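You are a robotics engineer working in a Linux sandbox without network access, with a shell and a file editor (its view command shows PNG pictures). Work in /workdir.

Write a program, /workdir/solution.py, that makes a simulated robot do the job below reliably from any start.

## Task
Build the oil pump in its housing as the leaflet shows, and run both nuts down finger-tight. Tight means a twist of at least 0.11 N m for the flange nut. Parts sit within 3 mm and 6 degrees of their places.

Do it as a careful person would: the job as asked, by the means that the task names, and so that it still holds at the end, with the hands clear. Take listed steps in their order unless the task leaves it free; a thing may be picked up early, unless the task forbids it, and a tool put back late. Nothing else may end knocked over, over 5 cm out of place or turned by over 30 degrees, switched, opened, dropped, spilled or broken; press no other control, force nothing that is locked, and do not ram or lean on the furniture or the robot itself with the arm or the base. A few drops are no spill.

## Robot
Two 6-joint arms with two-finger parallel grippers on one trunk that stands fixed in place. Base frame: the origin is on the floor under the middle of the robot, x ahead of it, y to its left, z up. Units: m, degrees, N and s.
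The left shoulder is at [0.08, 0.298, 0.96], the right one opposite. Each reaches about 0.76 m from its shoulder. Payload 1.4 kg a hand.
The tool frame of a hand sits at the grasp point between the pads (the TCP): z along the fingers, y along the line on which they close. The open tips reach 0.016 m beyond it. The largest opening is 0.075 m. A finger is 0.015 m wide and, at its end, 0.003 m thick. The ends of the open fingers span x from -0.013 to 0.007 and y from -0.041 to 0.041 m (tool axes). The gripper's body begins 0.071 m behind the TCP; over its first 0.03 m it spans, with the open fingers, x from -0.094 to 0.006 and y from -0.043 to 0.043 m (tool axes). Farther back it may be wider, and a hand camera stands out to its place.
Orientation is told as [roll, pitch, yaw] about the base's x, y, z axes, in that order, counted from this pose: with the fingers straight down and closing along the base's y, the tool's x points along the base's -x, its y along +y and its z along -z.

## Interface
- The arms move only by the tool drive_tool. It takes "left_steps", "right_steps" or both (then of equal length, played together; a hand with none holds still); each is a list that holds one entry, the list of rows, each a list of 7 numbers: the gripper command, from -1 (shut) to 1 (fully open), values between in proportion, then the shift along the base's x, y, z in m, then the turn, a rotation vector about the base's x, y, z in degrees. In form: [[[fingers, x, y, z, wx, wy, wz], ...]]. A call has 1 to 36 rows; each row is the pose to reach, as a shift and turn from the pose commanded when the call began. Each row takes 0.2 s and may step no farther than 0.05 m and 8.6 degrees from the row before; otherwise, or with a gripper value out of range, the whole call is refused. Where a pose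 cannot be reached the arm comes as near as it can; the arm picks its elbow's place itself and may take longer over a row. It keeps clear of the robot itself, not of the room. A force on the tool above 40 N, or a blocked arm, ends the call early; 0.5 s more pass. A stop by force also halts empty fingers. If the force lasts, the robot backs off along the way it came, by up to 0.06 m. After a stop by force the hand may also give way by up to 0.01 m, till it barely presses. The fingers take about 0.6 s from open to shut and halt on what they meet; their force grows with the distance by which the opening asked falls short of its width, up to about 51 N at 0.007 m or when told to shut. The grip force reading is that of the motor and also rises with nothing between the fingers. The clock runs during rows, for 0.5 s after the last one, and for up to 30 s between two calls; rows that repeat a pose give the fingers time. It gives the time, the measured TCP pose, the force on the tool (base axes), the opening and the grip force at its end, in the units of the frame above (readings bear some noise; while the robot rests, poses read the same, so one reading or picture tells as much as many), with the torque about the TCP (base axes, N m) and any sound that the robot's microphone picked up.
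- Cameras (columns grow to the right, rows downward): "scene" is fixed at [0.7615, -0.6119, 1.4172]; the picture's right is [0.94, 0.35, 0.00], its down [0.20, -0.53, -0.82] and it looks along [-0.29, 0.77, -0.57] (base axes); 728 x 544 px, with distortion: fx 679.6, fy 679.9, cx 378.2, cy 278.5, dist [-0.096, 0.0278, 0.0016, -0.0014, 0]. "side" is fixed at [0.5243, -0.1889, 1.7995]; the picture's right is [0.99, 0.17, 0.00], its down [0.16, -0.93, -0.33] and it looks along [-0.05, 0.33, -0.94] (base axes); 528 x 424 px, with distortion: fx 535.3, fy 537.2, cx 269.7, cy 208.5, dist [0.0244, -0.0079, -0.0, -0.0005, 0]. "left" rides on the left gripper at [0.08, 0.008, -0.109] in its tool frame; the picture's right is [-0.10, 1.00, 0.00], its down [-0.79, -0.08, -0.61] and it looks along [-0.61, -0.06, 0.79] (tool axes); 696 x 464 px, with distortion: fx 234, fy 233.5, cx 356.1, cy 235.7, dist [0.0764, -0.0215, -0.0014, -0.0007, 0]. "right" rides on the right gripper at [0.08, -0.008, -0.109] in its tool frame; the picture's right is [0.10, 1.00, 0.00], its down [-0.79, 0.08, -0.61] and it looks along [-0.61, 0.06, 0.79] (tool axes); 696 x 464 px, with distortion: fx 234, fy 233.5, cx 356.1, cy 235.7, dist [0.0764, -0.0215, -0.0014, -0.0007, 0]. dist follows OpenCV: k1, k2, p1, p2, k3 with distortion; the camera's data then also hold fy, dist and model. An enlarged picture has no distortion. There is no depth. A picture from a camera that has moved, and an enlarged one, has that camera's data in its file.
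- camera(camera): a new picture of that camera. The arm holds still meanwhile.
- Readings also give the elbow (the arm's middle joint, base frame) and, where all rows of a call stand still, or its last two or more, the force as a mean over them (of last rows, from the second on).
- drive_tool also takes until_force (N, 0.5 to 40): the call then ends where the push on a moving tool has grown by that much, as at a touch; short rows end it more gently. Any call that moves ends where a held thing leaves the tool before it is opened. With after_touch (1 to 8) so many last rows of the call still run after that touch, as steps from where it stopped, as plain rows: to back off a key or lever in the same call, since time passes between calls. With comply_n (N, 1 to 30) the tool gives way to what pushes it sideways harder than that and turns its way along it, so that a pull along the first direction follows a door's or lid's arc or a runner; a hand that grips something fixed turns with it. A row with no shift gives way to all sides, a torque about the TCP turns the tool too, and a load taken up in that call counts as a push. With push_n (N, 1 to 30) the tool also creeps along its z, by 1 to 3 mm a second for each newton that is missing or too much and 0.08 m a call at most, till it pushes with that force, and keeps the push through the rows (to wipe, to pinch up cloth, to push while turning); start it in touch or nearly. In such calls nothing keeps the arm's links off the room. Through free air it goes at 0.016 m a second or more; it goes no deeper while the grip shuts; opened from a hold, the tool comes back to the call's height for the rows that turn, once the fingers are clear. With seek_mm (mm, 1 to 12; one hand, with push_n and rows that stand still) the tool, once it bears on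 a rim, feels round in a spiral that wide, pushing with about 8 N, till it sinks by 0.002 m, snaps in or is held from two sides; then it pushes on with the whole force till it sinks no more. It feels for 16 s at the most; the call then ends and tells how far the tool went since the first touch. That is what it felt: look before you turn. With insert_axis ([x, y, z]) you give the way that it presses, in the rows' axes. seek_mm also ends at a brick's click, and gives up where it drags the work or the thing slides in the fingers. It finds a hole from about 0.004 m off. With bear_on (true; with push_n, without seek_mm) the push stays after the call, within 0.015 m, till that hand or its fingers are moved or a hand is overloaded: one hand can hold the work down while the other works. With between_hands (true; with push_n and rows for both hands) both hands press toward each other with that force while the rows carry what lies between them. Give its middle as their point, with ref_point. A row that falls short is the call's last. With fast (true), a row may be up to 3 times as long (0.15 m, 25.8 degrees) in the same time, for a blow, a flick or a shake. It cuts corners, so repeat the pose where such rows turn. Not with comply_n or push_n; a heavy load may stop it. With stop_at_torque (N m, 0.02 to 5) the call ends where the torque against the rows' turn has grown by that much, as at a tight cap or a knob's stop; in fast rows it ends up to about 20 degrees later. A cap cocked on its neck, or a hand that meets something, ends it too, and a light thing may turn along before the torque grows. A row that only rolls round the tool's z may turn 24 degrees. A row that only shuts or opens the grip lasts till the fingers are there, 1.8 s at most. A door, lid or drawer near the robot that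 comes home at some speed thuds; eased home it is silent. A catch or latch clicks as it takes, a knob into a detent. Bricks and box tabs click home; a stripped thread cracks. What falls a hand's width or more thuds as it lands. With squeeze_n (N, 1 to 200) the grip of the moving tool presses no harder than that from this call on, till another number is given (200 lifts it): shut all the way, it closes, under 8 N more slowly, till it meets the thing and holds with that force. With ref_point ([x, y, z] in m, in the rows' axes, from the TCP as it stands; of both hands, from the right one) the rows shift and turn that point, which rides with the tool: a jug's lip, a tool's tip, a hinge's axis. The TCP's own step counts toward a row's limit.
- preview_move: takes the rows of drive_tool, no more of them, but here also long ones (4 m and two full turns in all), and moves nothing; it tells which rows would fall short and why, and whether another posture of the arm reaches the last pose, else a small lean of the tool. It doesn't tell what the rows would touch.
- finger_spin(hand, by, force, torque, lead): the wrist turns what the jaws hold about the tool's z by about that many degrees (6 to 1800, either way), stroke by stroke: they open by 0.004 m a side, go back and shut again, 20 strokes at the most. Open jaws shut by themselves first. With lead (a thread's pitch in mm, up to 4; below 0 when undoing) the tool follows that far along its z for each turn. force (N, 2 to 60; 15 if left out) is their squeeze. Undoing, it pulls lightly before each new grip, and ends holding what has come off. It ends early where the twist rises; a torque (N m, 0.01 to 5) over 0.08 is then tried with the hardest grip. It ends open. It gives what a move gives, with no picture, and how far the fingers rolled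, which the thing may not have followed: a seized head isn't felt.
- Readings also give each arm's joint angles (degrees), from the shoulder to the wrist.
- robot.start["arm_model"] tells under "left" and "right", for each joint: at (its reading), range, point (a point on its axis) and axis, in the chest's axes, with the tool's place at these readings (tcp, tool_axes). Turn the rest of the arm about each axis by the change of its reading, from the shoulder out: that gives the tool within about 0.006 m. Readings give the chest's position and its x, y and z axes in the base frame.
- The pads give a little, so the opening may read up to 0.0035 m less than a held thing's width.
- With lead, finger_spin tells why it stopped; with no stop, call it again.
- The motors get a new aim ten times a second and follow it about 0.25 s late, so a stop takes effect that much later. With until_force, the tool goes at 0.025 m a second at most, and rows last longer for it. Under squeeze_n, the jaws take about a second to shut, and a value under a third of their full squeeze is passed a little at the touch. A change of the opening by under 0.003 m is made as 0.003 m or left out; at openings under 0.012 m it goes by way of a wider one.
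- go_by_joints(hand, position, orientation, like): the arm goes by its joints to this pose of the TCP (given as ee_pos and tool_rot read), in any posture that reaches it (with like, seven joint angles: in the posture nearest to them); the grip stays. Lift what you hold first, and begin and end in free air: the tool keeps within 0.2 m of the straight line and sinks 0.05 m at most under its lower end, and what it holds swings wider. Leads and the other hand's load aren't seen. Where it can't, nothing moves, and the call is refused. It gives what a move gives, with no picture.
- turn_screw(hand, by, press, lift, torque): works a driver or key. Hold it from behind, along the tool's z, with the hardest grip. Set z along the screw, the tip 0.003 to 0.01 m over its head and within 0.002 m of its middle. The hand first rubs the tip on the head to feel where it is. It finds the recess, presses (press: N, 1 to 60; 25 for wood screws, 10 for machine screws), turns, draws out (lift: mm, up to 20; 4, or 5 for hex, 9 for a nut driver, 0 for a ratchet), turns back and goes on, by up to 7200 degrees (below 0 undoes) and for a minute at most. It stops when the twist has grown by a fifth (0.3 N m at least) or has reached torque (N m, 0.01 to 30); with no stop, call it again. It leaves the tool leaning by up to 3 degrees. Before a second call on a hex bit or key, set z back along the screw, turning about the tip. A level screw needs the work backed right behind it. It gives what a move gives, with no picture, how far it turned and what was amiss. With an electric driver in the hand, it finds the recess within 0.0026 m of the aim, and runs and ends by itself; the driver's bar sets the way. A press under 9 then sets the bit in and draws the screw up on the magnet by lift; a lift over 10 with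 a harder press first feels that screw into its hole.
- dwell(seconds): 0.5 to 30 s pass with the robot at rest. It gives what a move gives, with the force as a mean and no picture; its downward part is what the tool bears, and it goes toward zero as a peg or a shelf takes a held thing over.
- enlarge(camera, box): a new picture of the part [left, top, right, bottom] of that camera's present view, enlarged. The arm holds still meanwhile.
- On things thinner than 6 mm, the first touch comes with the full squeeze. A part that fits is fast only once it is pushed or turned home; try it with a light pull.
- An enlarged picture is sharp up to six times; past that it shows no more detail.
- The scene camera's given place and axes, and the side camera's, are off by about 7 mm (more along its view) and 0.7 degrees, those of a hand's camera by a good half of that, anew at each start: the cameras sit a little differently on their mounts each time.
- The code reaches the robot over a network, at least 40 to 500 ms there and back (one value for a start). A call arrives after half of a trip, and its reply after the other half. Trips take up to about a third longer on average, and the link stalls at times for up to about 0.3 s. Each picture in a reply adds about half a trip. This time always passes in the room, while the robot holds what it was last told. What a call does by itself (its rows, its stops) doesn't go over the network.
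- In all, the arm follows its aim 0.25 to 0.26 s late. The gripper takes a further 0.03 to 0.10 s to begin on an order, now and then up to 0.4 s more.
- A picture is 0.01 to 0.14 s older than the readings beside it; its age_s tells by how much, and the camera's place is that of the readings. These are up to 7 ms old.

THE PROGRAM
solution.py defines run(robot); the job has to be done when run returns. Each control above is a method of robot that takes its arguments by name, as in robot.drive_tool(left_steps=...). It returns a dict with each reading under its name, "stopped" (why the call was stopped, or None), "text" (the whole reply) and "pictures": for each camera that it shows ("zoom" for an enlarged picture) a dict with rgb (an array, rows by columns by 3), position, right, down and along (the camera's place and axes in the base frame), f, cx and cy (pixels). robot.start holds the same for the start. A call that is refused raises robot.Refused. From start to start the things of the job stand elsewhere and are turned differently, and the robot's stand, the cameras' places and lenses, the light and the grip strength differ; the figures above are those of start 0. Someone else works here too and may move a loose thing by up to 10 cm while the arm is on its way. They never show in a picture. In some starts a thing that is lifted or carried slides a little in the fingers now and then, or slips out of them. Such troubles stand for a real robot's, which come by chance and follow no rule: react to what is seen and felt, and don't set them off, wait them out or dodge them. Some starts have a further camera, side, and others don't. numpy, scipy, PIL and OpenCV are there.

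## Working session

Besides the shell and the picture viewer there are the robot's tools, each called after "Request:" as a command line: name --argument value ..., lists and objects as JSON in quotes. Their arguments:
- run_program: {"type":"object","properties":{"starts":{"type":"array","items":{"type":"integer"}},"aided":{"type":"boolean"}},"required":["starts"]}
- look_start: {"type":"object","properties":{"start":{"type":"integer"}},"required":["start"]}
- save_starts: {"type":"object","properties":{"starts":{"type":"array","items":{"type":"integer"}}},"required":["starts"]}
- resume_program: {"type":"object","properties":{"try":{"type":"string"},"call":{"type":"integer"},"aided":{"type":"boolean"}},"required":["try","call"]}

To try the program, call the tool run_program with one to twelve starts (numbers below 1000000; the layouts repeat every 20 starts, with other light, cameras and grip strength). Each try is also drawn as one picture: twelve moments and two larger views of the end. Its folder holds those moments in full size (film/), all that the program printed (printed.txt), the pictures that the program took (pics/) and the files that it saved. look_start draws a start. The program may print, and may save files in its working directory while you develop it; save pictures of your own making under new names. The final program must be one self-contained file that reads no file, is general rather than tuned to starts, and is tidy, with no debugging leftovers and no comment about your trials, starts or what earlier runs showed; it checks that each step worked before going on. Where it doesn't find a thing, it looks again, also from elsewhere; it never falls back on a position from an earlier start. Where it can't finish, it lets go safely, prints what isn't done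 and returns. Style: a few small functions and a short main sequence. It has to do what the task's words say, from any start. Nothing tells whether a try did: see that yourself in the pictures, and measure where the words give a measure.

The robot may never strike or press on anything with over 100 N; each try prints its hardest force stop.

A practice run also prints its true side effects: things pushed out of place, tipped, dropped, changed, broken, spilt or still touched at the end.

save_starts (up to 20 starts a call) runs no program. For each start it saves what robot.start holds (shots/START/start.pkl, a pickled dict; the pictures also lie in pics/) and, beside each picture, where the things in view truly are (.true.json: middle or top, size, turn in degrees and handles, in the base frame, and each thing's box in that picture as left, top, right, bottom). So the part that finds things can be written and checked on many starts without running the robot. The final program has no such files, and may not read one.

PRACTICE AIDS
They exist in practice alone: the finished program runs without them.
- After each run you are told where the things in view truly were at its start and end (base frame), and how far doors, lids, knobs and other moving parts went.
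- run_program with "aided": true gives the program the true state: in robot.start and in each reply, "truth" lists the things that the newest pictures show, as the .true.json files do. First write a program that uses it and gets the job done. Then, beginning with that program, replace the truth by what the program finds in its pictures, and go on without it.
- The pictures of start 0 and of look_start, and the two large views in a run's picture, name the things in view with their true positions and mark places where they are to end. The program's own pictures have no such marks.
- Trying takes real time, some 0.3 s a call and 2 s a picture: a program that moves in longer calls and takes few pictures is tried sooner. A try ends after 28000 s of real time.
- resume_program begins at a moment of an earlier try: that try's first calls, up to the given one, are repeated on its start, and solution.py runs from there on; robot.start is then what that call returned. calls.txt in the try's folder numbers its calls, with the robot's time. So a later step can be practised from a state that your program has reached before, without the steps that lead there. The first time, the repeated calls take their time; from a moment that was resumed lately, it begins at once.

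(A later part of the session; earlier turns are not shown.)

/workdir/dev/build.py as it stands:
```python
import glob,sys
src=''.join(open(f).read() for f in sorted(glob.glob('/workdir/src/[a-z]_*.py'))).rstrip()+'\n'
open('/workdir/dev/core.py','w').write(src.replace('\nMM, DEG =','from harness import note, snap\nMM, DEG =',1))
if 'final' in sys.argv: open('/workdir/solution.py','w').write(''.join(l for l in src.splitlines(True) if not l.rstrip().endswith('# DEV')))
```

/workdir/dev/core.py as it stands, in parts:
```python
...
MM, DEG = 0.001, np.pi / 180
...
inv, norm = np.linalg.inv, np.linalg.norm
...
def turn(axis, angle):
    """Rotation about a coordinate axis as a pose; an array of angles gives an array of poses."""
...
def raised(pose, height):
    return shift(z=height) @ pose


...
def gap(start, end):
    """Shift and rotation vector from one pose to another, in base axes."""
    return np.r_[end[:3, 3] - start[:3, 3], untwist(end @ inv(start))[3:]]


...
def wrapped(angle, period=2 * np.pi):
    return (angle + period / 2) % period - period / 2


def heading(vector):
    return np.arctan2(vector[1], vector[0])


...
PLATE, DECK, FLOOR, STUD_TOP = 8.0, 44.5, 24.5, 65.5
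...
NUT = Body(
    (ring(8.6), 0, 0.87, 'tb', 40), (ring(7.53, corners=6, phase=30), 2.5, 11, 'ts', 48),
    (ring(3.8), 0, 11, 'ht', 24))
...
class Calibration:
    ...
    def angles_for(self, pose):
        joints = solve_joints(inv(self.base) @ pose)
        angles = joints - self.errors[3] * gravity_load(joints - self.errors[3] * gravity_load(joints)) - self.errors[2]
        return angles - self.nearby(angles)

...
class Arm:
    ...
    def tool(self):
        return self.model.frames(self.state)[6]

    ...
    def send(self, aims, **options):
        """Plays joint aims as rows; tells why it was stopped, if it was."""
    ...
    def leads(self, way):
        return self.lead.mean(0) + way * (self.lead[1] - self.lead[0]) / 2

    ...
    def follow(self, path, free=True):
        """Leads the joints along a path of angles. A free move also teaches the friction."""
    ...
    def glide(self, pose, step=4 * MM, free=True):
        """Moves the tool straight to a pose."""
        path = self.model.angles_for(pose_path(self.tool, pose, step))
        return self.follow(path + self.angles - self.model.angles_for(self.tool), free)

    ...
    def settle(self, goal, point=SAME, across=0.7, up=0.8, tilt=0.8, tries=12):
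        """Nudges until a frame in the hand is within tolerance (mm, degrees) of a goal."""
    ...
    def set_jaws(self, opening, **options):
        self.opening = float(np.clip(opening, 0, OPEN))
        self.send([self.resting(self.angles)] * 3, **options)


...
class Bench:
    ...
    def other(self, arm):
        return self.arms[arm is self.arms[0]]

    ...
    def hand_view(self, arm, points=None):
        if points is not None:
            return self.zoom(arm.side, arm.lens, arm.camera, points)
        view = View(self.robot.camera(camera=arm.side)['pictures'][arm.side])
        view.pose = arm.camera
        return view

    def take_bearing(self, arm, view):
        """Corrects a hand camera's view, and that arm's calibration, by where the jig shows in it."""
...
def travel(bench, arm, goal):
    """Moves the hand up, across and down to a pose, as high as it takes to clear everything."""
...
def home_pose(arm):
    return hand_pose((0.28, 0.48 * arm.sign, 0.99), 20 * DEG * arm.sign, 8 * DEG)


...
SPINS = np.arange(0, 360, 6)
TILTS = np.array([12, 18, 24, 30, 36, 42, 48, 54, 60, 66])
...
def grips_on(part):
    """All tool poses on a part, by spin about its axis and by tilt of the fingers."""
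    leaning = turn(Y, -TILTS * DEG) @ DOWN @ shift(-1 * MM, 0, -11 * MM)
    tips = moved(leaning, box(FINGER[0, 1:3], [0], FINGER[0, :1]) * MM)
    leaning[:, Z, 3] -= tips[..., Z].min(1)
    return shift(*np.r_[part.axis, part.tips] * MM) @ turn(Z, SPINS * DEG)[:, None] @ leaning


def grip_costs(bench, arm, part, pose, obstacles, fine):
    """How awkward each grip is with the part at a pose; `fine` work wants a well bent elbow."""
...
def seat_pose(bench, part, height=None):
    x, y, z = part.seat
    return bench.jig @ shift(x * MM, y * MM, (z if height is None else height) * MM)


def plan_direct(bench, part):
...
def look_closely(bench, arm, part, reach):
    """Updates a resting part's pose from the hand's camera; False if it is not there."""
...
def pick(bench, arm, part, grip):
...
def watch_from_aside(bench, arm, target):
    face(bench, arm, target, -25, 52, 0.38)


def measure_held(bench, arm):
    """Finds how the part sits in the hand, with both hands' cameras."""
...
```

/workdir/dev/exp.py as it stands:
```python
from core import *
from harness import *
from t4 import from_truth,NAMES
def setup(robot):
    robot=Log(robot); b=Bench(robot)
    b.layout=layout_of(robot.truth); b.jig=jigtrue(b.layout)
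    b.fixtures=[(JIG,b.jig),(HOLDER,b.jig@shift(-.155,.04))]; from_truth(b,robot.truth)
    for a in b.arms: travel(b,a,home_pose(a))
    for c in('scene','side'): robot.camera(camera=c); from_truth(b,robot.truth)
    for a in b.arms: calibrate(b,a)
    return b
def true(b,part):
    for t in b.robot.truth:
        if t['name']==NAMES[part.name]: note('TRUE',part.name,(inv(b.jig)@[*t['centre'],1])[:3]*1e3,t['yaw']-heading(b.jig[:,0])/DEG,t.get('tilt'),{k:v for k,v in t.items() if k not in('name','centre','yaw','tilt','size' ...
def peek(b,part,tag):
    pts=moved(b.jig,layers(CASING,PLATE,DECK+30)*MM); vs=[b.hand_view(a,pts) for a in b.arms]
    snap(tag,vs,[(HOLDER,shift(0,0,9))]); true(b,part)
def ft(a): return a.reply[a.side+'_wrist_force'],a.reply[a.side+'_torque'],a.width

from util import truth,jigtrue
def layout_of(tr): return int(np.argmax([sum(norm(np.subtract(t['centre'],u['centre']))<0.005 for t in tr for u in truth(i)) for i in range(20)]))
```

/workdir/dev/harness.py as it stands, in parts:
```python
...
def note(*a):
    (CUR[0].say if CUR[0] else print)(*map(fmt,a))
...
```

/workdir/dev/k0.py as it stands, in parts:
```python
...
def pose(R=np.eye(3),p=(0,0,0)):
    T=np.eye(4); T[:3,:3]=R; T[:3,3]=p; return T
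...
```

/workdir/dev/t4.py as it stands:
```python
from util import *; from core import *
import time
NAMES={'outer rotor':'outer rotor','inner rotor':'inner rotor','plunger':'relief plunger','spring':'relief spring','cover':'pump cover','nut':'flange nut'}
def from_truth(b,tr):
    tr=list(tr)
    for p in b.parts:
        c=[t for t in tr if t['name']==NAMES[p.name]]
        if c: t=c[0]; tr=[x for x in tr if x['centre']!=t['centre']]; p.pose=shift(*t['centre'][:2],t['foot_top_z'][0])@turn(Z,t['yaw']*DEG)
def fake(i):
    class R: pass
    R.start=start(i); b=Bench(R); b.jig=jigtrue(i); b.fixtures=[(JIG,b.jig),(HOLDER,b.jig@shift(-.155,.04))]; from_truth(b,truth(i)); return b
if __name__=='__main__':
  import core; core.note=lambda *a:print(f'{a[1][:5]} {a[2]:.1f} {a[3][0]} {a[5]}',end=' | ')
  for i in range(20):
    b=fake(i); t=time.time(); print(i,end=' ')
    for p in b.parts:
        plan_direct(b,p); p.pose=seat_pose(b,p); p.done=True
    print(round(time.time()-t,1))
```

View /workdir/view/b.png

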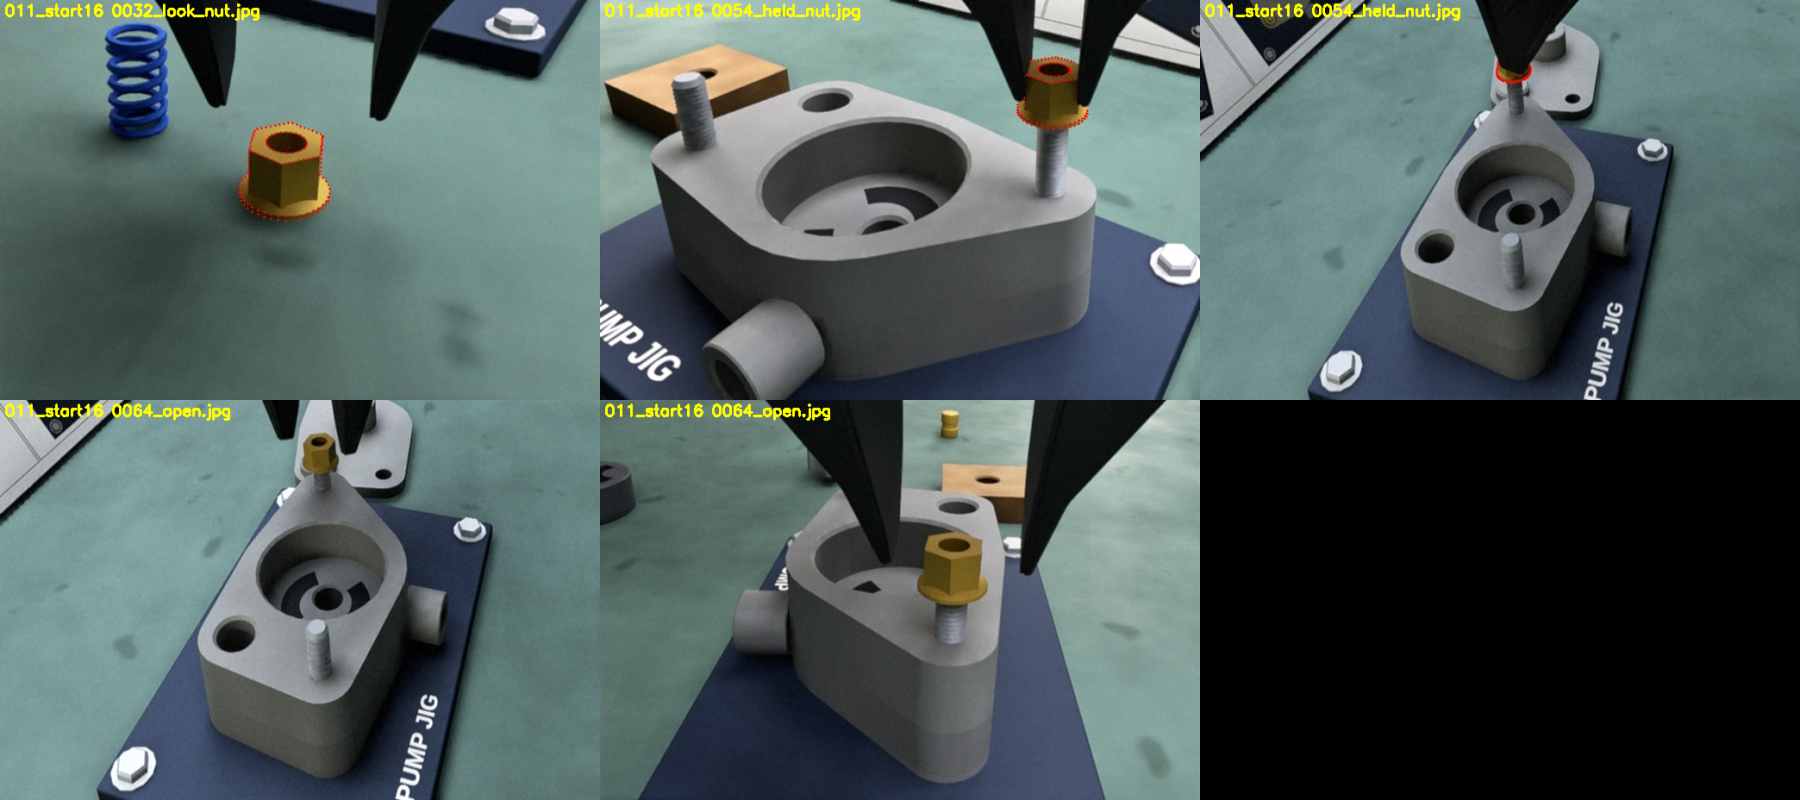

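View /workdir/view/a.png

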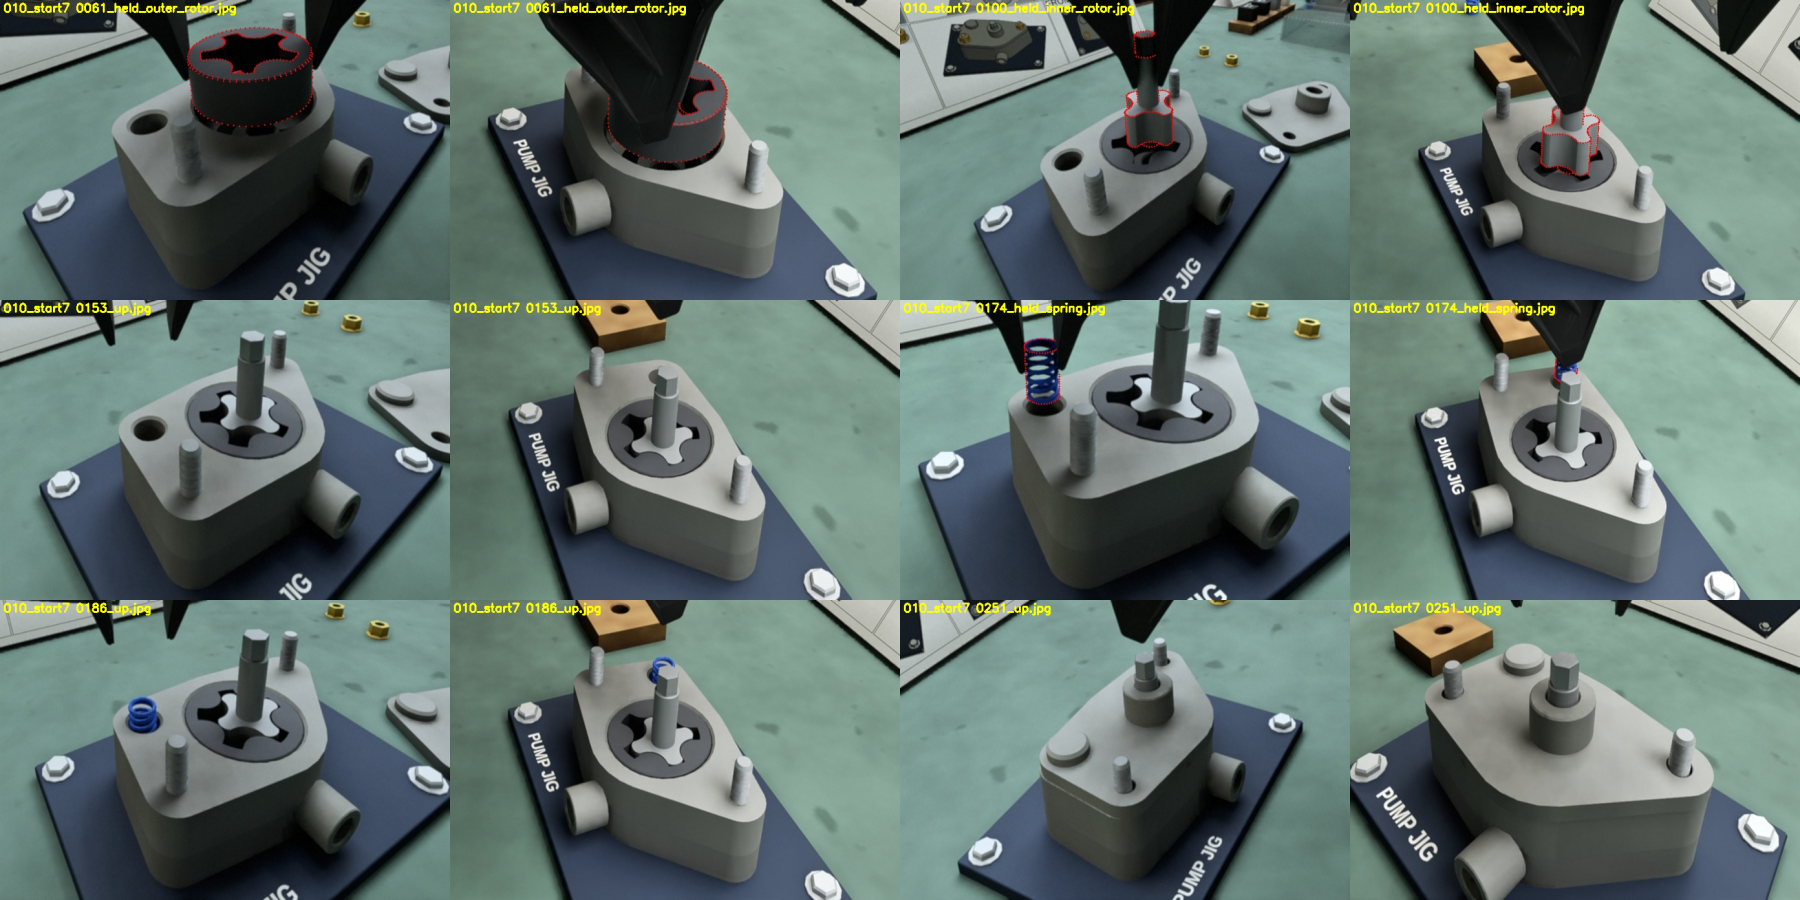

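```bash
cd /workdir; cat > src/j_nuts.py <<'E'
# ---------------------------------------------------------------- running a nut down

PITCH = 1.25


def plan_strokes(bench, nut):
    """The arm, the tilt and the range of spins in which a nut on its stud is best turned."""
    obstacles, options = bench.obstacles(nut), []
    for arm in bench.arms:
        costs = grip_costs(bench, arm, nut, seat_pose(bench, nut, nut.seat[Z] + 5), obstacles, True)
        for span in 60, 120, 180:
            mean = np.mean([np.roll(costs, -i, axis=0) for i in range(-1, span // 6 + 1)], axis=0) + 600 / span
            spin, tilt = np.unravel_index(mean.argmin(), mean.shape)
            options.append((mean.min(), arm, grips_on(nut)[spin, tilt], span * DEG))
            note('strokes', arm.side, span, mean.min(), SPINS[spin], TILTS[tilt])  # DEV
    return min(options, key=lambda o: o[0])


E
cd dev; python build.py; cat > t5.py <<'E'
from t4 import *
import core; core.note=lambda *a:print(*[round(x,1) if isinstance(x,float) else x for x in a[1:]],end=' | ') if np.isfinite(a[3]) else 0
for i in(0,1,3,6,7,12):
    b=fake(i)
    for p in b.parts: p.pose=seat_pose(b,p)
    for p in b.parts[5:]: print(i,end=' '); plan_strokes(b,p); print()
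E
python t5.py
cd ..; cat > solution.py <<'E'
import sys; sys.path.insert(0,'/workdir/dev')
from exp import *
def screw(b,nut,gentle):
    _,a,grip,span=plan_strokes(b,nut); z=58.7
    at=lambda z,ang:seat_pose(b,nut,z)@turn(Z,ang)@grip
    a.opening=0.028; ang=span
    travel(b,a,at(z+20,ang)); 
    nut.pose=seat_pose(b,nut,z)@turn(Z,heading((inv(b.jig)@nut.pose)[:,X])); b.take_bearing(a,b.hand_view(a)); look_closely(b,a,nut,0.008); true(b,nut)
    z=(inv(b.jig)@nut.pose)[Z,3]/MM; note('z0',z)
    ang=span-(heading(at(z,span)[:,Y])-heading(nut.pose[:,X]))%(60*DEG)
    a.glide(at(z+12,ang)); a.glide(at(z,ang))
    for k in range(40):
        a.settle(at(z,ang),across=1.3,up=1.2,tilt=1.5); a.set_jaws(0)
        if a.width<0.008: note('MISSED'); break
        step=(3 if gentle and z<52.3 else 7.5)*DEG
        zs=z-ang/2/np.pi*PITCH; P=at(zs-1,np.linspace(ang,0,int(ang/step)+2)[1:]); path=a.model.angles_for(P)
        path=path+a.angles-a.model.angles_for(at(z,ang))
        stop=a.send([*(path+a.leads(np.clip(np.diff([a.angles,*path],axis=0)/(.02*DEG),-1,1)))],stop_at_torque=0.15)
        left=wrapped(heading(a.tool[:,Y])-heading(at(z,0)[:,Y])); z-=(ang-left)/2/np.pi*PITCH
        note('stroke',k,z,left/DEG,gap(a.tool,P[-1]),ft(a),(a.aim-a.motors)[3:]/DEG)
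        if stop:
            peek(b,nut,'stop'); true(b,nut)
            T=a.tool; c=seat_pose(b,nut); q=a.angles; q0=a.model.angles_for(T)
            for d in [*range(1,13),14,16,18,21,24,28,32,36,42,48,54,60]:
                qq=q+a.model.angles_for(c@turn(Z,-d*DEG)@inv(c)@T)-q0
                s=a.send([qq+a.leads(np.sign(qq-q))]*2); moved_=wrapped(heading(a.tool[:,Y])-heading(T[:,Y]))/DEG
                note('tighten',d,moved_,ft(a),(a.aim-a.motors)[3:]/DEG)
                if s or (d==6 and moved_<-5): break
            else: break
            if s: break
        a.set_jaws(0.028); left=wrapped(heading(a.tool[:,Y])-heading(at(z,0)[:,Y])); ang=span+5*DEG-(span+5*DEG-left)%(60*DEG)
        P=at(z,np.linspace(left,ang,int((ang-left)/7.5/DEG)+2)[1:]); a.follow(a.model.angles_for(P)); note('back',gap(a.tool,P[-1]))
        if k%5==0: b.take_bearing(a,b.hand_view(a)); true(b,nut)
    a.set_jaws(0.028); a.glide(raised(a.tool,0.04)); peek(b,nut,'done'); travel(b,a,home_pose(a)); nut.pose=seat_pose(b,nut)
def run(robot):
    b=setup(robot); robot=b.robot
    for part in b.parts[5:6] if b.layout!=7 else b.parts[:6]:
        cost,a,grip,yaw=plan_direct(b,part); o=b.other(a)
        if part.body is NUT: part.release=56
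        pick(b,a,part,grip); hold=b.loads[a][1]
        at=lambda z:seat_pose(b,part,z)@turn(Z,yaw)
        g=part.gates[0]
        travel(b,a,at(g+14)@inv(hold)); watch_from_aside(b,o,at(DECK)[:3,3])
        hold=measure_held(b,a); true(b,part)
        for g in part.gates:
            a.glide(at(g+4)@inv(hold))
            for i in range(4):
                ok=a.settle(at(g+2.5),hold,across=.4,up=1.2,tilt=.6); hold=measure_held(b,a); e=gap(part.pose,at(g)); note('hover',ok,e)
                if norm(e[:2])<0.6*MM: break
            z=g+2
            while z>max(part.release,g-8):
                z=max(z-4,part.release); a.glide(at(z)@inv(hold),2*MM,False); note('down',z,gap(a.tool@hold,at(z)),ft(a))
        a.glide(at(part.release)@inv(hold),2*MM,False); note('down',gap(a.tool@hold,at(part.release)),ft(a))
        hold=measure_held(b,a); note('final',gap(part.pose,at(part.release))); true(b,part)
        if part.body is NUT and gap(part.pose,at(62))[Z]<0:
            for d in(-10,10,-20,0):
                a.glide(at(56)@turn(Z,d*DEG)@inv(hold),6*MM,False); note('wiggle',gap(a.tool@hold,at(56)),ft(a))
        a.set_jaws(part.width*MM+8*MM); peek(b,part,'released')
        a.glide(raised(a.tool,0.04)); peek(b,part,'up')
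        del b.loads[a]; part.pose=at(None); part.done=True
        for x in(o,a): travel(b,x,home_pose(x))
        if part.body is NUT: screw(b,part,True)
E
```

```text
0 left 60 12.0 6 36 | left 120 7.4 336 36 | 
0 left 60 11.5 6 24 | left 120 6.7 336 24 | left 180 5.5 306 24 | right 60 14.9 66 60 | 
1 left 60 13.1 24 42 | right 60 11.9 90 30 | right 120 7.4 60 36 | 
1 left 60 11.9 30 30 | left 120 7.4 0 36 | right 60 12.1 96 36 | right 120 7.7 66 36 | 
3 right 60 11.7 78 30 | right 120 7.0 48 30 | right 180 6.2 18 24 | 
3 left 60 12.6 24 42 | left 120 9.4 354 60 | right 60 11.7 90 30 | right 120 7.0 60 30 | right 180 6.2 30 24 | 
6 left 60 15.1 24 48 | right 60 11.8 84 30 | right 120 7.1 54 30 | right 180 8.5 24 12 | 
6 left 60 12.2 24 36 | left 120 7.9 354 42 | right 60 11.9 96 30 | right 120 7.3 66 30 | 
7 left 60 12.6 30 42 | right 60 12.1 90 36 | right 120 7.8 60 42 | 
7 left 60 11.7 36 30 | left 120 7.1 6 30 | left 180 6.5 336 24 | right 60 12.5 102 42 | right 120 8.6 72 48 | 
12 left 60 12.2 36 36 | left 120 7.9 0 42 | right 60 12.5 96 42 | right 120 9.7 72 60 | 
12 left 60 11.6 42 30 | left 120 6.9 12 30 | left 180 5.9 342 24 | right 60 13.1 108 42 | 
```

Request:
run_program --starts '[7,27,9,16]' --aided true

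```text
start 7: the program ran to its end; ended at 943 s after 417 calls; force stops 0; side effects: none; picture: runs/012_start7/film.png
truly, at the start (base frame, m): outer rotor middle [0.465, 0.148, 0.75], turned 137.0 degrees; inner rotor middle [0.411, 0.329, 0.774], turned -112.0 degrees; relief plunger middle [0.406, 0.261, 0.75], turned 122.0 degrees; relief spring middle [0.567, 0.286, 0.751], turned 136.0 degrees; pump cover middle [0.471, -0.137, 0.752], turned -109.0 degrees; flange nut middle [0.623, -0.198, 0.745], turned -93.0 degrees; flange nut middle [0.578, -0.194, 0.745], turned 106.0 degrees; panel cover middle [0.49, -0.42, 0.768], turned -90.0 degrees; pump relay middle [0.63, -0.446, 0.764], turned -90.0 degrees; horn relay middle [0.63, -0.498, 0.764], turned -90.0 degrees; fan relay middle [0.63, -0.394, 0.764], turned -90.0 degrees; fan relay middle [0.63, -0.342, 0.764], turned -90.0 degrees
truly, at the end (base frame, m): outer rotor middle [0.52, 0.02, 0.774], turned 125.0 degrees; inner rotor middle [0.52, 0.016, 0.79], turned 177.0 degrees; relief plunger middle [0.54, 0.06, 0.76], turned 104.0 degrees; relief spring middle [0.54, 0.06, 0.781], turned 117.0 degrees; pump cover middle [0.52, 0.02, 0.796], turned -91.0 degrees; flange nut middle [0.537, -0.027, 0.796], turned -96.0 degrees; flange nut middle [0.578, -0.194, 0.745], turned 106.0 degrees; panel cover middle [0.49, -0.42, 0.768], turned -90.0 degrees; horn relay middle [0.63, -0.498, 0.764], turned -90.0 degrees; pump relay middle [0.63, -0.446, 0.764], turned -90.0 degrees; fan relay middle [0.63, -0.394, 0.764], turned -90.0 degrees; fan relay middle [0.63, -0.342, 0.764], turned -90.0 degrees

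start 27: the program ran to its end; ended at 898 s after 431 calls; force stops 0; side effects: none; picture: runs/012_start27/film.png
truly, at the start (base frame, m): outer rotor middle [0.465, 0.148, 0.75], turned 137.0 degrees; inner rotor middle [0.411, 0.329, 0.774], turned -112.0 degrees; relief plunger middle [0.406, 0.262, 0.75], turned 122.0 degrees; relief spring middle [0.566, 0.286, 0.751], turned 137.0 degrees; pump cover middle [0.471, -0.137, 0.752], turned -109.0 degrees; flange nut middle [0.623, -0.198, 0.745], turned -93.0 degrees; flange nut middle [0.578, -0.193, 0.745], turned 106.0 degrees; panel cover middle [0.49, -0.42, 0.768], turned -90.0 degrees; pump relay middle [0.63, -0.446, 0.764], turned -90.0 degrees; horn relay middle [0.63, -0.498, 0.764], turned -90.0 degrees; fan relay middle [0.63, -0.394, 0.764], turned -90.0 degrees; fan relay middle [0.63, -0.342, 0.764], turned -90.0 degrees
truly, at the end (base frame, m): outer rotor middle [0.52, 0.02, 0.774], turned 126.0 degrees; inner rotor middle [0.52, 0.016, 0.79], turned 180.0 degrees; relief spring middle [0.539, 0.06, 0.781], turned 113.0 degrees; pump cover middle [0.519, 0.019, 0.796], turned -90.0 degrees; flange nut middle [0.537, -0.027, 0.796], turned -87.0 degrees; flange nut middle [0.578, -0.193, 0.745], turned 106.0 degrees; panel cover middle [0.49, -0.42, 0.768], turned -90.0 degrees; horn relay middle [0.63, -0.498, 0.764], turned -90.0 degrees; pump relay middle [0.63, -0.446, 0.764], turned -90.0 degrees; fan relay middle [0.63, -0.394, 0.764], turned -90.0 degrees; fan relay middle [0.63, -0.342, 0.764], turned -90.0 degrees

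start 9: the program ran to its end; ended at 484 s after 185 calls; force stops 0; side effects: none; picture: runs/012_start9/film.png
truly, at the start (base frame, m): outer rotor middle [0.376, 0.038, 0.75], turned 9.0 degrees; inner rotor middle [0.351, -0.23, 0.774], turned 80.0 degrees; relief plunger middle [0.456, 0.03, 0.75], turned 48.0 degrees; relief spring middle [0.599, 0.089, 0.751], turned -173.0 degrees; pump cover middle [0.558, -0.301, 0.752], turned 29.0 degrees; flange nut middle [0.411, -0.279, 0.745], turned -135.0 degrees; flange nut middle [0.495, 0.002, 0.745], turned -64.0 degrees
truly, at the end (base frame, m): outer rotor middle [0.376, 0.038, 0.75], turned 9.0 degrees; inner rotor middle [0.351, -0.23, 0.774], turned 80.0 degrees; relief plunger middle [0.456, 0.03, 0.75], turned 48.0 degrees; relief spring middle [0.599, 0.089, 0.751], turned -173.0 degrees; pump cover middle [0.558, -0.301, 0.752], turned 29.0 degrees; flange nut middle [0.537, -0.177, 0.796], turned -133.0 degrees; flange nut middle [0.495, 0.002, 0.745], turned -64.0 degrees; panel cover middle [0.49, -0.57, 0.768], turned -90.0 degrees; fan relay middle [0.63, -0.492, 0.764], turned -90.0 degrees; fan relay middle [0.63, -0.544, 0.764], turned -90.0 degrees; pump relay middle [0.63, -0.596, 0.764], turned -90.0 degrees; horn relay middle [0.63, -0.648, 0.764], turned -90.0 degrees

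start 16: the program ran to its end; ended at 498 s after 181 calls; force stops 0; side effects: none; picture: runs/012_start16/film.png
truly, at the start (base frame, m): outer rotor middle [0.343, 0.042, 0.75], turned -83.0 degrees; inner rotor middle [0.466, 0.104, 0.774], turned 95.0 degrees; relief plunger middle [0.539, 0.214, 0.75], turned 86.0 degrees; relief spring middle [0.389, -0.095, 0.751], turned -44.0 degrees; pump cover middle [0.556, -0.23, 0.752], turned -74.0 degrees; flange nut middle [0.384, -0.135, 0.745], turned 53.0 degrees; flange nut middle [0.377, -0.299, 0.745], turned 33.0 degrees
truly, at the end (base frame, m): outer rotor middle [0.343, 0.042, 0.75], turned -83.0 degrees; inner rotor middle [0.466, 0.104, 0.774], turned 95.0 degrees; relief plunger middle [0.539, 0.214, 0.75], turned 86.0 degrees; relief spring middle [0.389, -0.095, 0.751], turned -44.0 degrees; pump cover middle [0.556, -0.23, 0.752], turned -74.0 degrees; flange nut middle [0.537, -0.127, 0.796], turned 56.0 degrees; flange nut middle [0.377, -0.299, 0.745], turned 33.0 degrees; panel cover middle [0.49, -0.52, 0.768], turned -90.0 degrees; fan relay middle [0.63, -0.494, 0.764], turned -90.0 degrees; fan relay middle [0.63, -0.442, 0.764], turned -90.0 degrees; pump relay middle [0.63, -0.546, 0.764], turned -90.0 degrees; horn relay middle [0.63, -0.598, 0.764], turned -90.0 degrees
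```

```bash
cd /workdir/runs; for s in 7; do grep -A300 'plan nut' 012_start$s/log.txt| grep -v -e travel -e bearing -e strokes -e '0.74, 0.751' | cut -c1-170; done
```

```text
[245 496] plan nut 2.2566 right 90 36 30
[247 502] look nut 0.971 [-1.18 -4.46 -2.36 -0.17  0.01  0.2 ]
[251 509] look nut 0.9638 [-0.04  1.48  0.2  -0.2   0.11  0.56]
[254 514] at grip [ 0.57 -0.13  0.64 -0.23 -0.26 -0.08]
[255 516] shut 0.0119 [ 0.51 -0.14  0.55 -0.23 -0.25 -0.08] 59.9
[260 530] held nut [0.81 0.77] [ 0.34  0.19  0.23 -0.22  0.18  0.03] [0.17 0.16 0.08 0.79 0.63 3.96]
[260 530] TRUE nut [47. 17. 84.] 30.0 0 {'foot_top_z': [0.818, 0.829]}
[264 534] held nut [0.84 0.73] [ 0.05  0.05 -0.03  0.03 -0.03 -0.01] [0.16 0.15 0.08 0.74 0.6  3.68]
[264 534] hover True [-1.08  0.16 -3.69  0.03 -0.01  0.16]
[269 541] held nut [0.83 0.69] [-0.11 -0.08  0.07  0.1  -0.2  -0.05] [0.17 0.15 0.09 0.72 0.69 3.95]
[269 541] hover True [ 0.06 -0.19 -2.48 -0.12 -0.07 -0.07]
[270 544] down 63.5 [-0.9  -0.05 -1.   -0.08  0.13  0.03] ([-2.9, -1.1, -0.5], [0.05, -0.09, -0.03], 0.0119)
[271 546] down 59.5 [-1.04 -0.01 -4.55 -0.07  0.17  0.04] ([-2.2, -0.1, 1.8], [-0.03, -0.07, -0.05], 0.0119)
[272 548] down 56 [-0.88  0.04 -7.47 -0.08  0.17  0.04] ([0.7, 1.2, 3.3], [-0.04, -0.06, -0.01], 0.0119)
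[273 551] down [-0.86  0.05 -7.48 -0.07  0.17  0.04] ([0.0, 1.1, 4.5], [-0.05, -0.04, -0.04], 0.0119)
[275 551] held nut [0.86 0.71] [-0.05 -0.02  0.05  0.01 -0.11  0.05] [0.16 0.14 0.08 0.69 0.58 3.54]
[275 551] final [-0.54 -0.29 -8.31 -0.17  0.34 -0.08]
[275 551] TRUE nut [47. 18. 69.] 30.0 0 {'foot_top_z': [0.804, 0.815]}
[276 555] wiggle [ 1.07 -0.88 -3.25 -0.04 -0.11  9.81] ([0.4, 0.1, 1.6], [-0.07, 0.02, 0.04], 0.0119)
[277 559] wiggle [ 0.93 -1.6  -2.68 -0.96 -0.63 -7.48] ([-2.8, -0.1, 1.8], [0.0, 0.2, -0.52], 0.0129)
[278 563] wiggle [-0.13 -1.45 -2.59 -0.24 -0.05 19.71] ([3.2, 1.4, 0.1], [0.02, -0.03, 0.02], 0.012)
[279 567] wiggle [-0.12 -2.3  -2.97 -0.26  0.18 -0.  ] ([-1.4, -0.5, 1.9], [-0.05, 0.05, -0.02], 0.012)
[282 569] TRUE nut [47. 17. 64.] 29.0 0 {'foot_top_z': [0.798, 0.809]}
[285 574] TRUE nut [47. 17. 64.] 29.0 0 {'foot_top_z': [0.798, 0.809]}
[290 593] look nut 0.9565 [-0.11  0.43  0.11  0.06  0.14 -0.08]
[290 593] TRUE nut [47. 17. 64.] 29.0 0 {'foot_top_z': [0.798, 0.809]}
[290 593] z0 58.8084
[294 605] stroke 0 58.4016 2.7604 [ 1.52 -0.77 -0.21  0.25 -1.2  -2.75] ([-7.4, -8.7, 1.6], [0.05, 0.19, 0.09], 0.0119) [ 1.71 -1.98 -3.65]
[296 611] back [-0.39  0.58  0.88 -0.09 -0.06  0.38]
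[297 611] TRUE nut [47. 17. 64.] -88.0 0 {'foot_top_z': [0.798, 0.809]}
[299 619] stroke 1 57.984 2.1567 [ 2.21 -1.05 -0.05 -0.02 -1.16 -2.15] ([-8.8, -8.1, 0.1], [-0.02, 0.17, 0.08], 0.0119) [ 1.47 -1.96 -3.31]
[301 625] back [-0.7   0.18 -3.35 -0.14  0.2   0.21]
[305 636] stroke 2 57.5632 0.9245 [ 1.92 -0.74  0.38  0.09 -0.75 -0.92] ([-10.2, -9.5, 0.3], [0.0, 0.07, 0.14], 0.0119) [ 1.33 -1.09 -1.38]
[307 643] back [-0.45  0.43 -0.02 -0.04 -0.11  0.23]
[309 652] stroke 3 57.1481 0.9974 [ 1.85 -0.83 -0.27  0.05 -1.17 -0.99] ([-11.0, -9.8, 0.6], [0.06, 0.12, 0.13], 0.0119) [ 0.29 -1.56 -1.82]
[311 659] back [ 0.64  0.56 -0.59  0.09 -0.2   0.2 ]
[313 666] stroke 4 56.7364 1.9262 [ 1.62 -0.75 -0.83  0.22 -0.75 -1.92] ([-8.9, -8.6, 0.5], [0.04, 0.17, 0.13], 0.0119) [ 1.62 -1.53 -2.95]
[315 673] back [ 0.18 -0.39  0.1  -0.03  0.06 -0.09]
[317 680] stroke 5 56.3231 2.6175 [ 1.83 -0.8  -0.26  0.42 -1.06 -2.61] ([-8.9, -8.5, 1.8], [0.03, 0.16, 0.14], 0.0119) [ 1.62 -1.58 -3.58]
[319 686] back [-2.03  0.3  -0.21 -0.08  0.31 -0.02]
[320 686] TRUE nut [47. 17. 62.] 32.0 0 {'foot_top_z': [0.796, 0.807]}
[323 696] stroke 6 55.9061 2.0767 [ 2.02 -1.34  0.14  0.25 -1.32 -2.07] ([-8.8, -8.2, 1.3], [0.14, 0.07, 0.08], 0.0119) [ 1.16 -1.83 -2.78]
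[325 703] back [ 0.12 -0.53 -1.23 -0.08  0.19 -0.04]
[328 712] stroke 7 55.4877 1.3787 [ 1.87 -1.14 -2.57  0.28 -0.41 -1.38] ([-9.0, -8.3, 0.6], [-0.05, 0.14, 0.14], 0.0119) [ 1.45 -1.21 -2.15]
[330 719] back [ 0.25  0.29  0.86 -0.02 -0.29  0.1 ]
[332 726] stroke 8 55.0751 2.298 [ 1.67 -1.05  0.62  0.5  -1.2  -2.29] ([-9.6, -8.8, 1.4], [0.04, 0.14, 0.12], 0.0119) [ 0.95 -1.57 -3.33]
[334 733] back [-1.36 -0.04  0.35 -0.21  0.17  0.09]
[337 742] stroke 9 54.6594 2.5028 [ 1.1  -0.94  0.42  0.31 -1.15 -2.5 ] ([-7.8, -7.9, 0.7], [0.01, 0.17, 0.12], 0.0119) [ 1.47 -1.67 -3.57]
[339 748] back [-0.25 -0.22 -0.61  0.12  0.17  0.05]
[341 756] stroke 10 54.2393 1.2801 [ 0.91 -0.63 -0.62  0.32 -0.27 -1.28] ([-9.2, -9.1, 0.1], [-0.07, 0.18, 0.1], 0.0119) [ 1.6  -1.19 -2.21]
[343 762] back [-0.35  0.39  0.23  0.01 -0.01 -0.03]
[344 762] TRUE nut [47. 17. 59.] 151.0 0 {'foot_top_z': [0.794, 0.805]}
[346 772] stroke 11 53.8257 2.0096 [ 1.6  -0.8   0.05  0.39 -0.98 -2.  ] ([-8.9, -8.5, 1.9], [0.08, 0.16, 0.18], 0.0119) [ 1.3  -1.52 -2.84]
[348 778] back [ 0.99  0.64  0.94  0.12 -0.2   0.01]
[350 785] stroke 12 53.4117 2.4884 [ 2.03 -1.24  0.72  0.26 -1.13 -2.48] ([-8.4, -8.5, 0.8], [0.09, 0.16, 0.07], 0.0119) [ 1.61 -1.92 -3.32]
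[352 792] back [-0.68  0.43 -0.14  0.08  0.03  0.08]
[354 800] stroke 13 52.9939 1.9608 [ 2.02 -0.98 -0.41  0.36 -1.15 -1.95] ([-9.1, -8.8, 1.2], [0.07, 0.18, 0.09], 0.0119) [ 1.04 -1.67 -2.74]
[356 807] back [-0.02  0.64  0.32  0.01 -0.15  0.02]
[358 815] stroke 14 52.5786 2.1507 [ 2.14 -1.15  0.19  0.23 -1.05 -2.15] ([-8.9, -8.8, 0.9], [0.05, 0.19, 0.14], 0.0119) [ 1.48 -1.7  -2.97]
[360 822] back [-0.5   0.81 -0.07  0.   -0.06  0.25]
[362 829] stroke 15 52.1633 2.3974 [ 1.98 -1.25 -0.19 -0.04 -1.21 -2.39] ([-9.3, -8.1, 2.0], [0.09, 0.15, 0.11], 0.0119) [ 1.47 -2.07 -3.5 ]
[364 835] back [ 0.83  0.33 -1.    0.16 -0.16  0.11]
[365 835] TRUE nut [47. 17. 57.] -89.0 0 {'foot_top_z': [0.792, 0.803]}
[374 862] stroke 16 51.7408 0.7025 [ 1.72 -2.18 -0.4   0.24 -0.53 -0.7 ] ([-9.7, -8.9, 1.0], [0.12, 0.16, 0.15], 0.0119) [-0.01 -1.41 -1.43]
[376 868] back [-0.54 -0.62 -0.01 -0.21  0.09 -0.17]
[379 883] stroke 17 51.3273 1.0819 [ 1.5  -1.8   0.22  0.26 -0.83 -1.08] ([-9.2, -9.0, 2.4], [-0.04, 0.14, 0.09], 0.0119) [-0.08 -0.92 -1.57]
[381 889] back [-0.46 -0.49  1.38 -0.3  -0.04  0.07]
[385 898] TEXT drive_tool stopped in row 8 (right hand): the torque grew by the amount asked; the commanded pose is now the measured one ['stopped in row 8 (right hand): 
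[385 898] stroke 18 51.2573 100.7365 [  -2.53    8.9    -1.18   -0.34    0.54 -100.74] ([-5.3, -1.8, 0.2], [0.13, 0.09, -0.1], 0.0119) [0. 0. 0.]
[387 898] TRUE nut [47. 17. 56.] 11.0 0 {'foot_top_z': [0.791, 0.802]}
[387 898] TRUE nut [47. 17. 56.] 11.0 0 {'foot_top_z': [0.791, 0.802]}
[389 901] tighten 1 -0.1277 ([9.8, 3.4, -0.5], [0.07, -0.05, 0.19], 0.0119) [-1.37 -1.2  -1.68]
[390 902] tighten 2 -0.7906 ([9.2, 3.2, -0.3], [0.07, -0.01, 0.37], 0.0119) [-1.02 -1.34 -2.05]
[391 903] tighten 3 -1.5459 ([11.1, 3.4, -0.2], [-0.09, 0.11, 0.41], 0.0119) [-1.52 -1.46 -2.31]
[392 905] tighten 4 -2.8516 ([11.1, 3.2, -0.6], [0.01, 0.18, 0.44], 0.012) [-0.81 -1.27 -1.98]
[393 906] tighten 5 -3.4229 ([10.5, 2.3, -0.7], [0.06, 0.07, 0.4], 0.012) [-1.39 -1.52 -2.44]
[394 907] tighten 6 -4.4741 ([10.0, 1.8, -1.1], [0.08, -0.01, 0.45], 0.012) [-1.11 -1.47 -2.38]
[395 908] tighten 7 -5.3911 ([10.6, 3.1, -0.7], [-0.03, 0.06, 0.46], 0.012) [-0.8  -1.53 -2.43]
[396 910] tighten 8 -6.2625 ([10.1, 3.0, -1.5], [-0.03, 0.11, 0.5], 0.012) [-1.15 -1.56 -2.57]
[397 911] tighten 9 -7.0473 ([9.9, 2.4, -1.0], [-0.02, 0.09, 0.47], 0.012) [-0.98 -1.66 -2.8 ]
[398 912] tighten 10 -8.1958 ([10.2, 2.8, 0.1], [-0.01, 0.0, 0.47], 0.012) [-0.57 -1.61 -2.63]
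[399 913] tighten 11 -8.9026 ([7.8, 0.9, -1.6], [0.06, 0.05, 0.49], 0.012) [-0.45 -1.7  -2.94]
[400 915] tighten 12 -9.7837 ([8.6, 1.6, -1.5], [-0.02, 0.01, 0.54], 0.0121) [-1.03 -1.79 -3.05]
[401 916] tighten 14 -11.4801 ([9.2, 2.9, -1.5], [-0.05, 0.09, 0.62], 0.0121) [-0.7  -1.9  -3.35]
[402 917] tighten 16 -13.5686 ([10.0, 2.4, -0.8], [0.0, 0.03, 0.65], 0.0121) [-1.1  -1.9  -3.24]
[403 918] tighten 18 -15.5375 ([10.2, 2.2, -0.8], [0.04, 0.09, 0.68], 0.0122) [-0.76 -1.74 -3.31]
[404 920] tighten 21 -18.035 ([10.4, 3.2, -0.9], [-0.06, 0.0, 0.73], 0.0122) [-0.78 -2.05 -3.82]
[405 921] tighten 24 -20.9776 ([10.2, 2.6, -0.4], [-0.05, 0.11, 0.73], 0.0124) [-0.89 -2.27 -3.81]
[406 922] tighten 28 -25.0425 ([8.3, 2.9, -1.6], [-0.07, 0.09, 0.68], 0.0127) [-0.32 -2.02 -3.79]
[407 924] tighten 32 -29.0948 ([9.7, 3.0, -1.2], [-0.03, 0.09, 0.59], 0.0131) [-0.6  -1.9  -3.73]
[408 925] tighten 36 -33.3729 ([9.5, 3.3, -1.8], [-0.02, 0.08, 0.57], 0.0133) [-0.66 -2.   -3.35]
[409 926] tighten 42 -39.6577 ([9.7, 3.5, -1.2], [-0.03, 0.1, 0.45], 0.0136) [-0.25 -1.89 -3.09]
[410 927] tighten 48 -46.3171 ([7.4, 2.7, -2.5], [0.02, 0.01, 0.37], 0.0137) [ 0.16 -1.58 -2.44]
[411 929] tighten 54 -52.7445 ([2.7, -0.2, -4.7], [0.01, -0.1, 0.28], 0.0136) [ 0.91 -1.62 -1.94]
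[412 930] tighten 60 -59.4363 ([-4.3, -4.5, -4.8], [-0.01, -0.11, 0.14], 0.0133) [ 2.23 -1.56 -1.13]
[416 935] TRUE nut [47. 17. 56.] -6.0 0 {'foot_top_z': [0.791, 0.802]}
```

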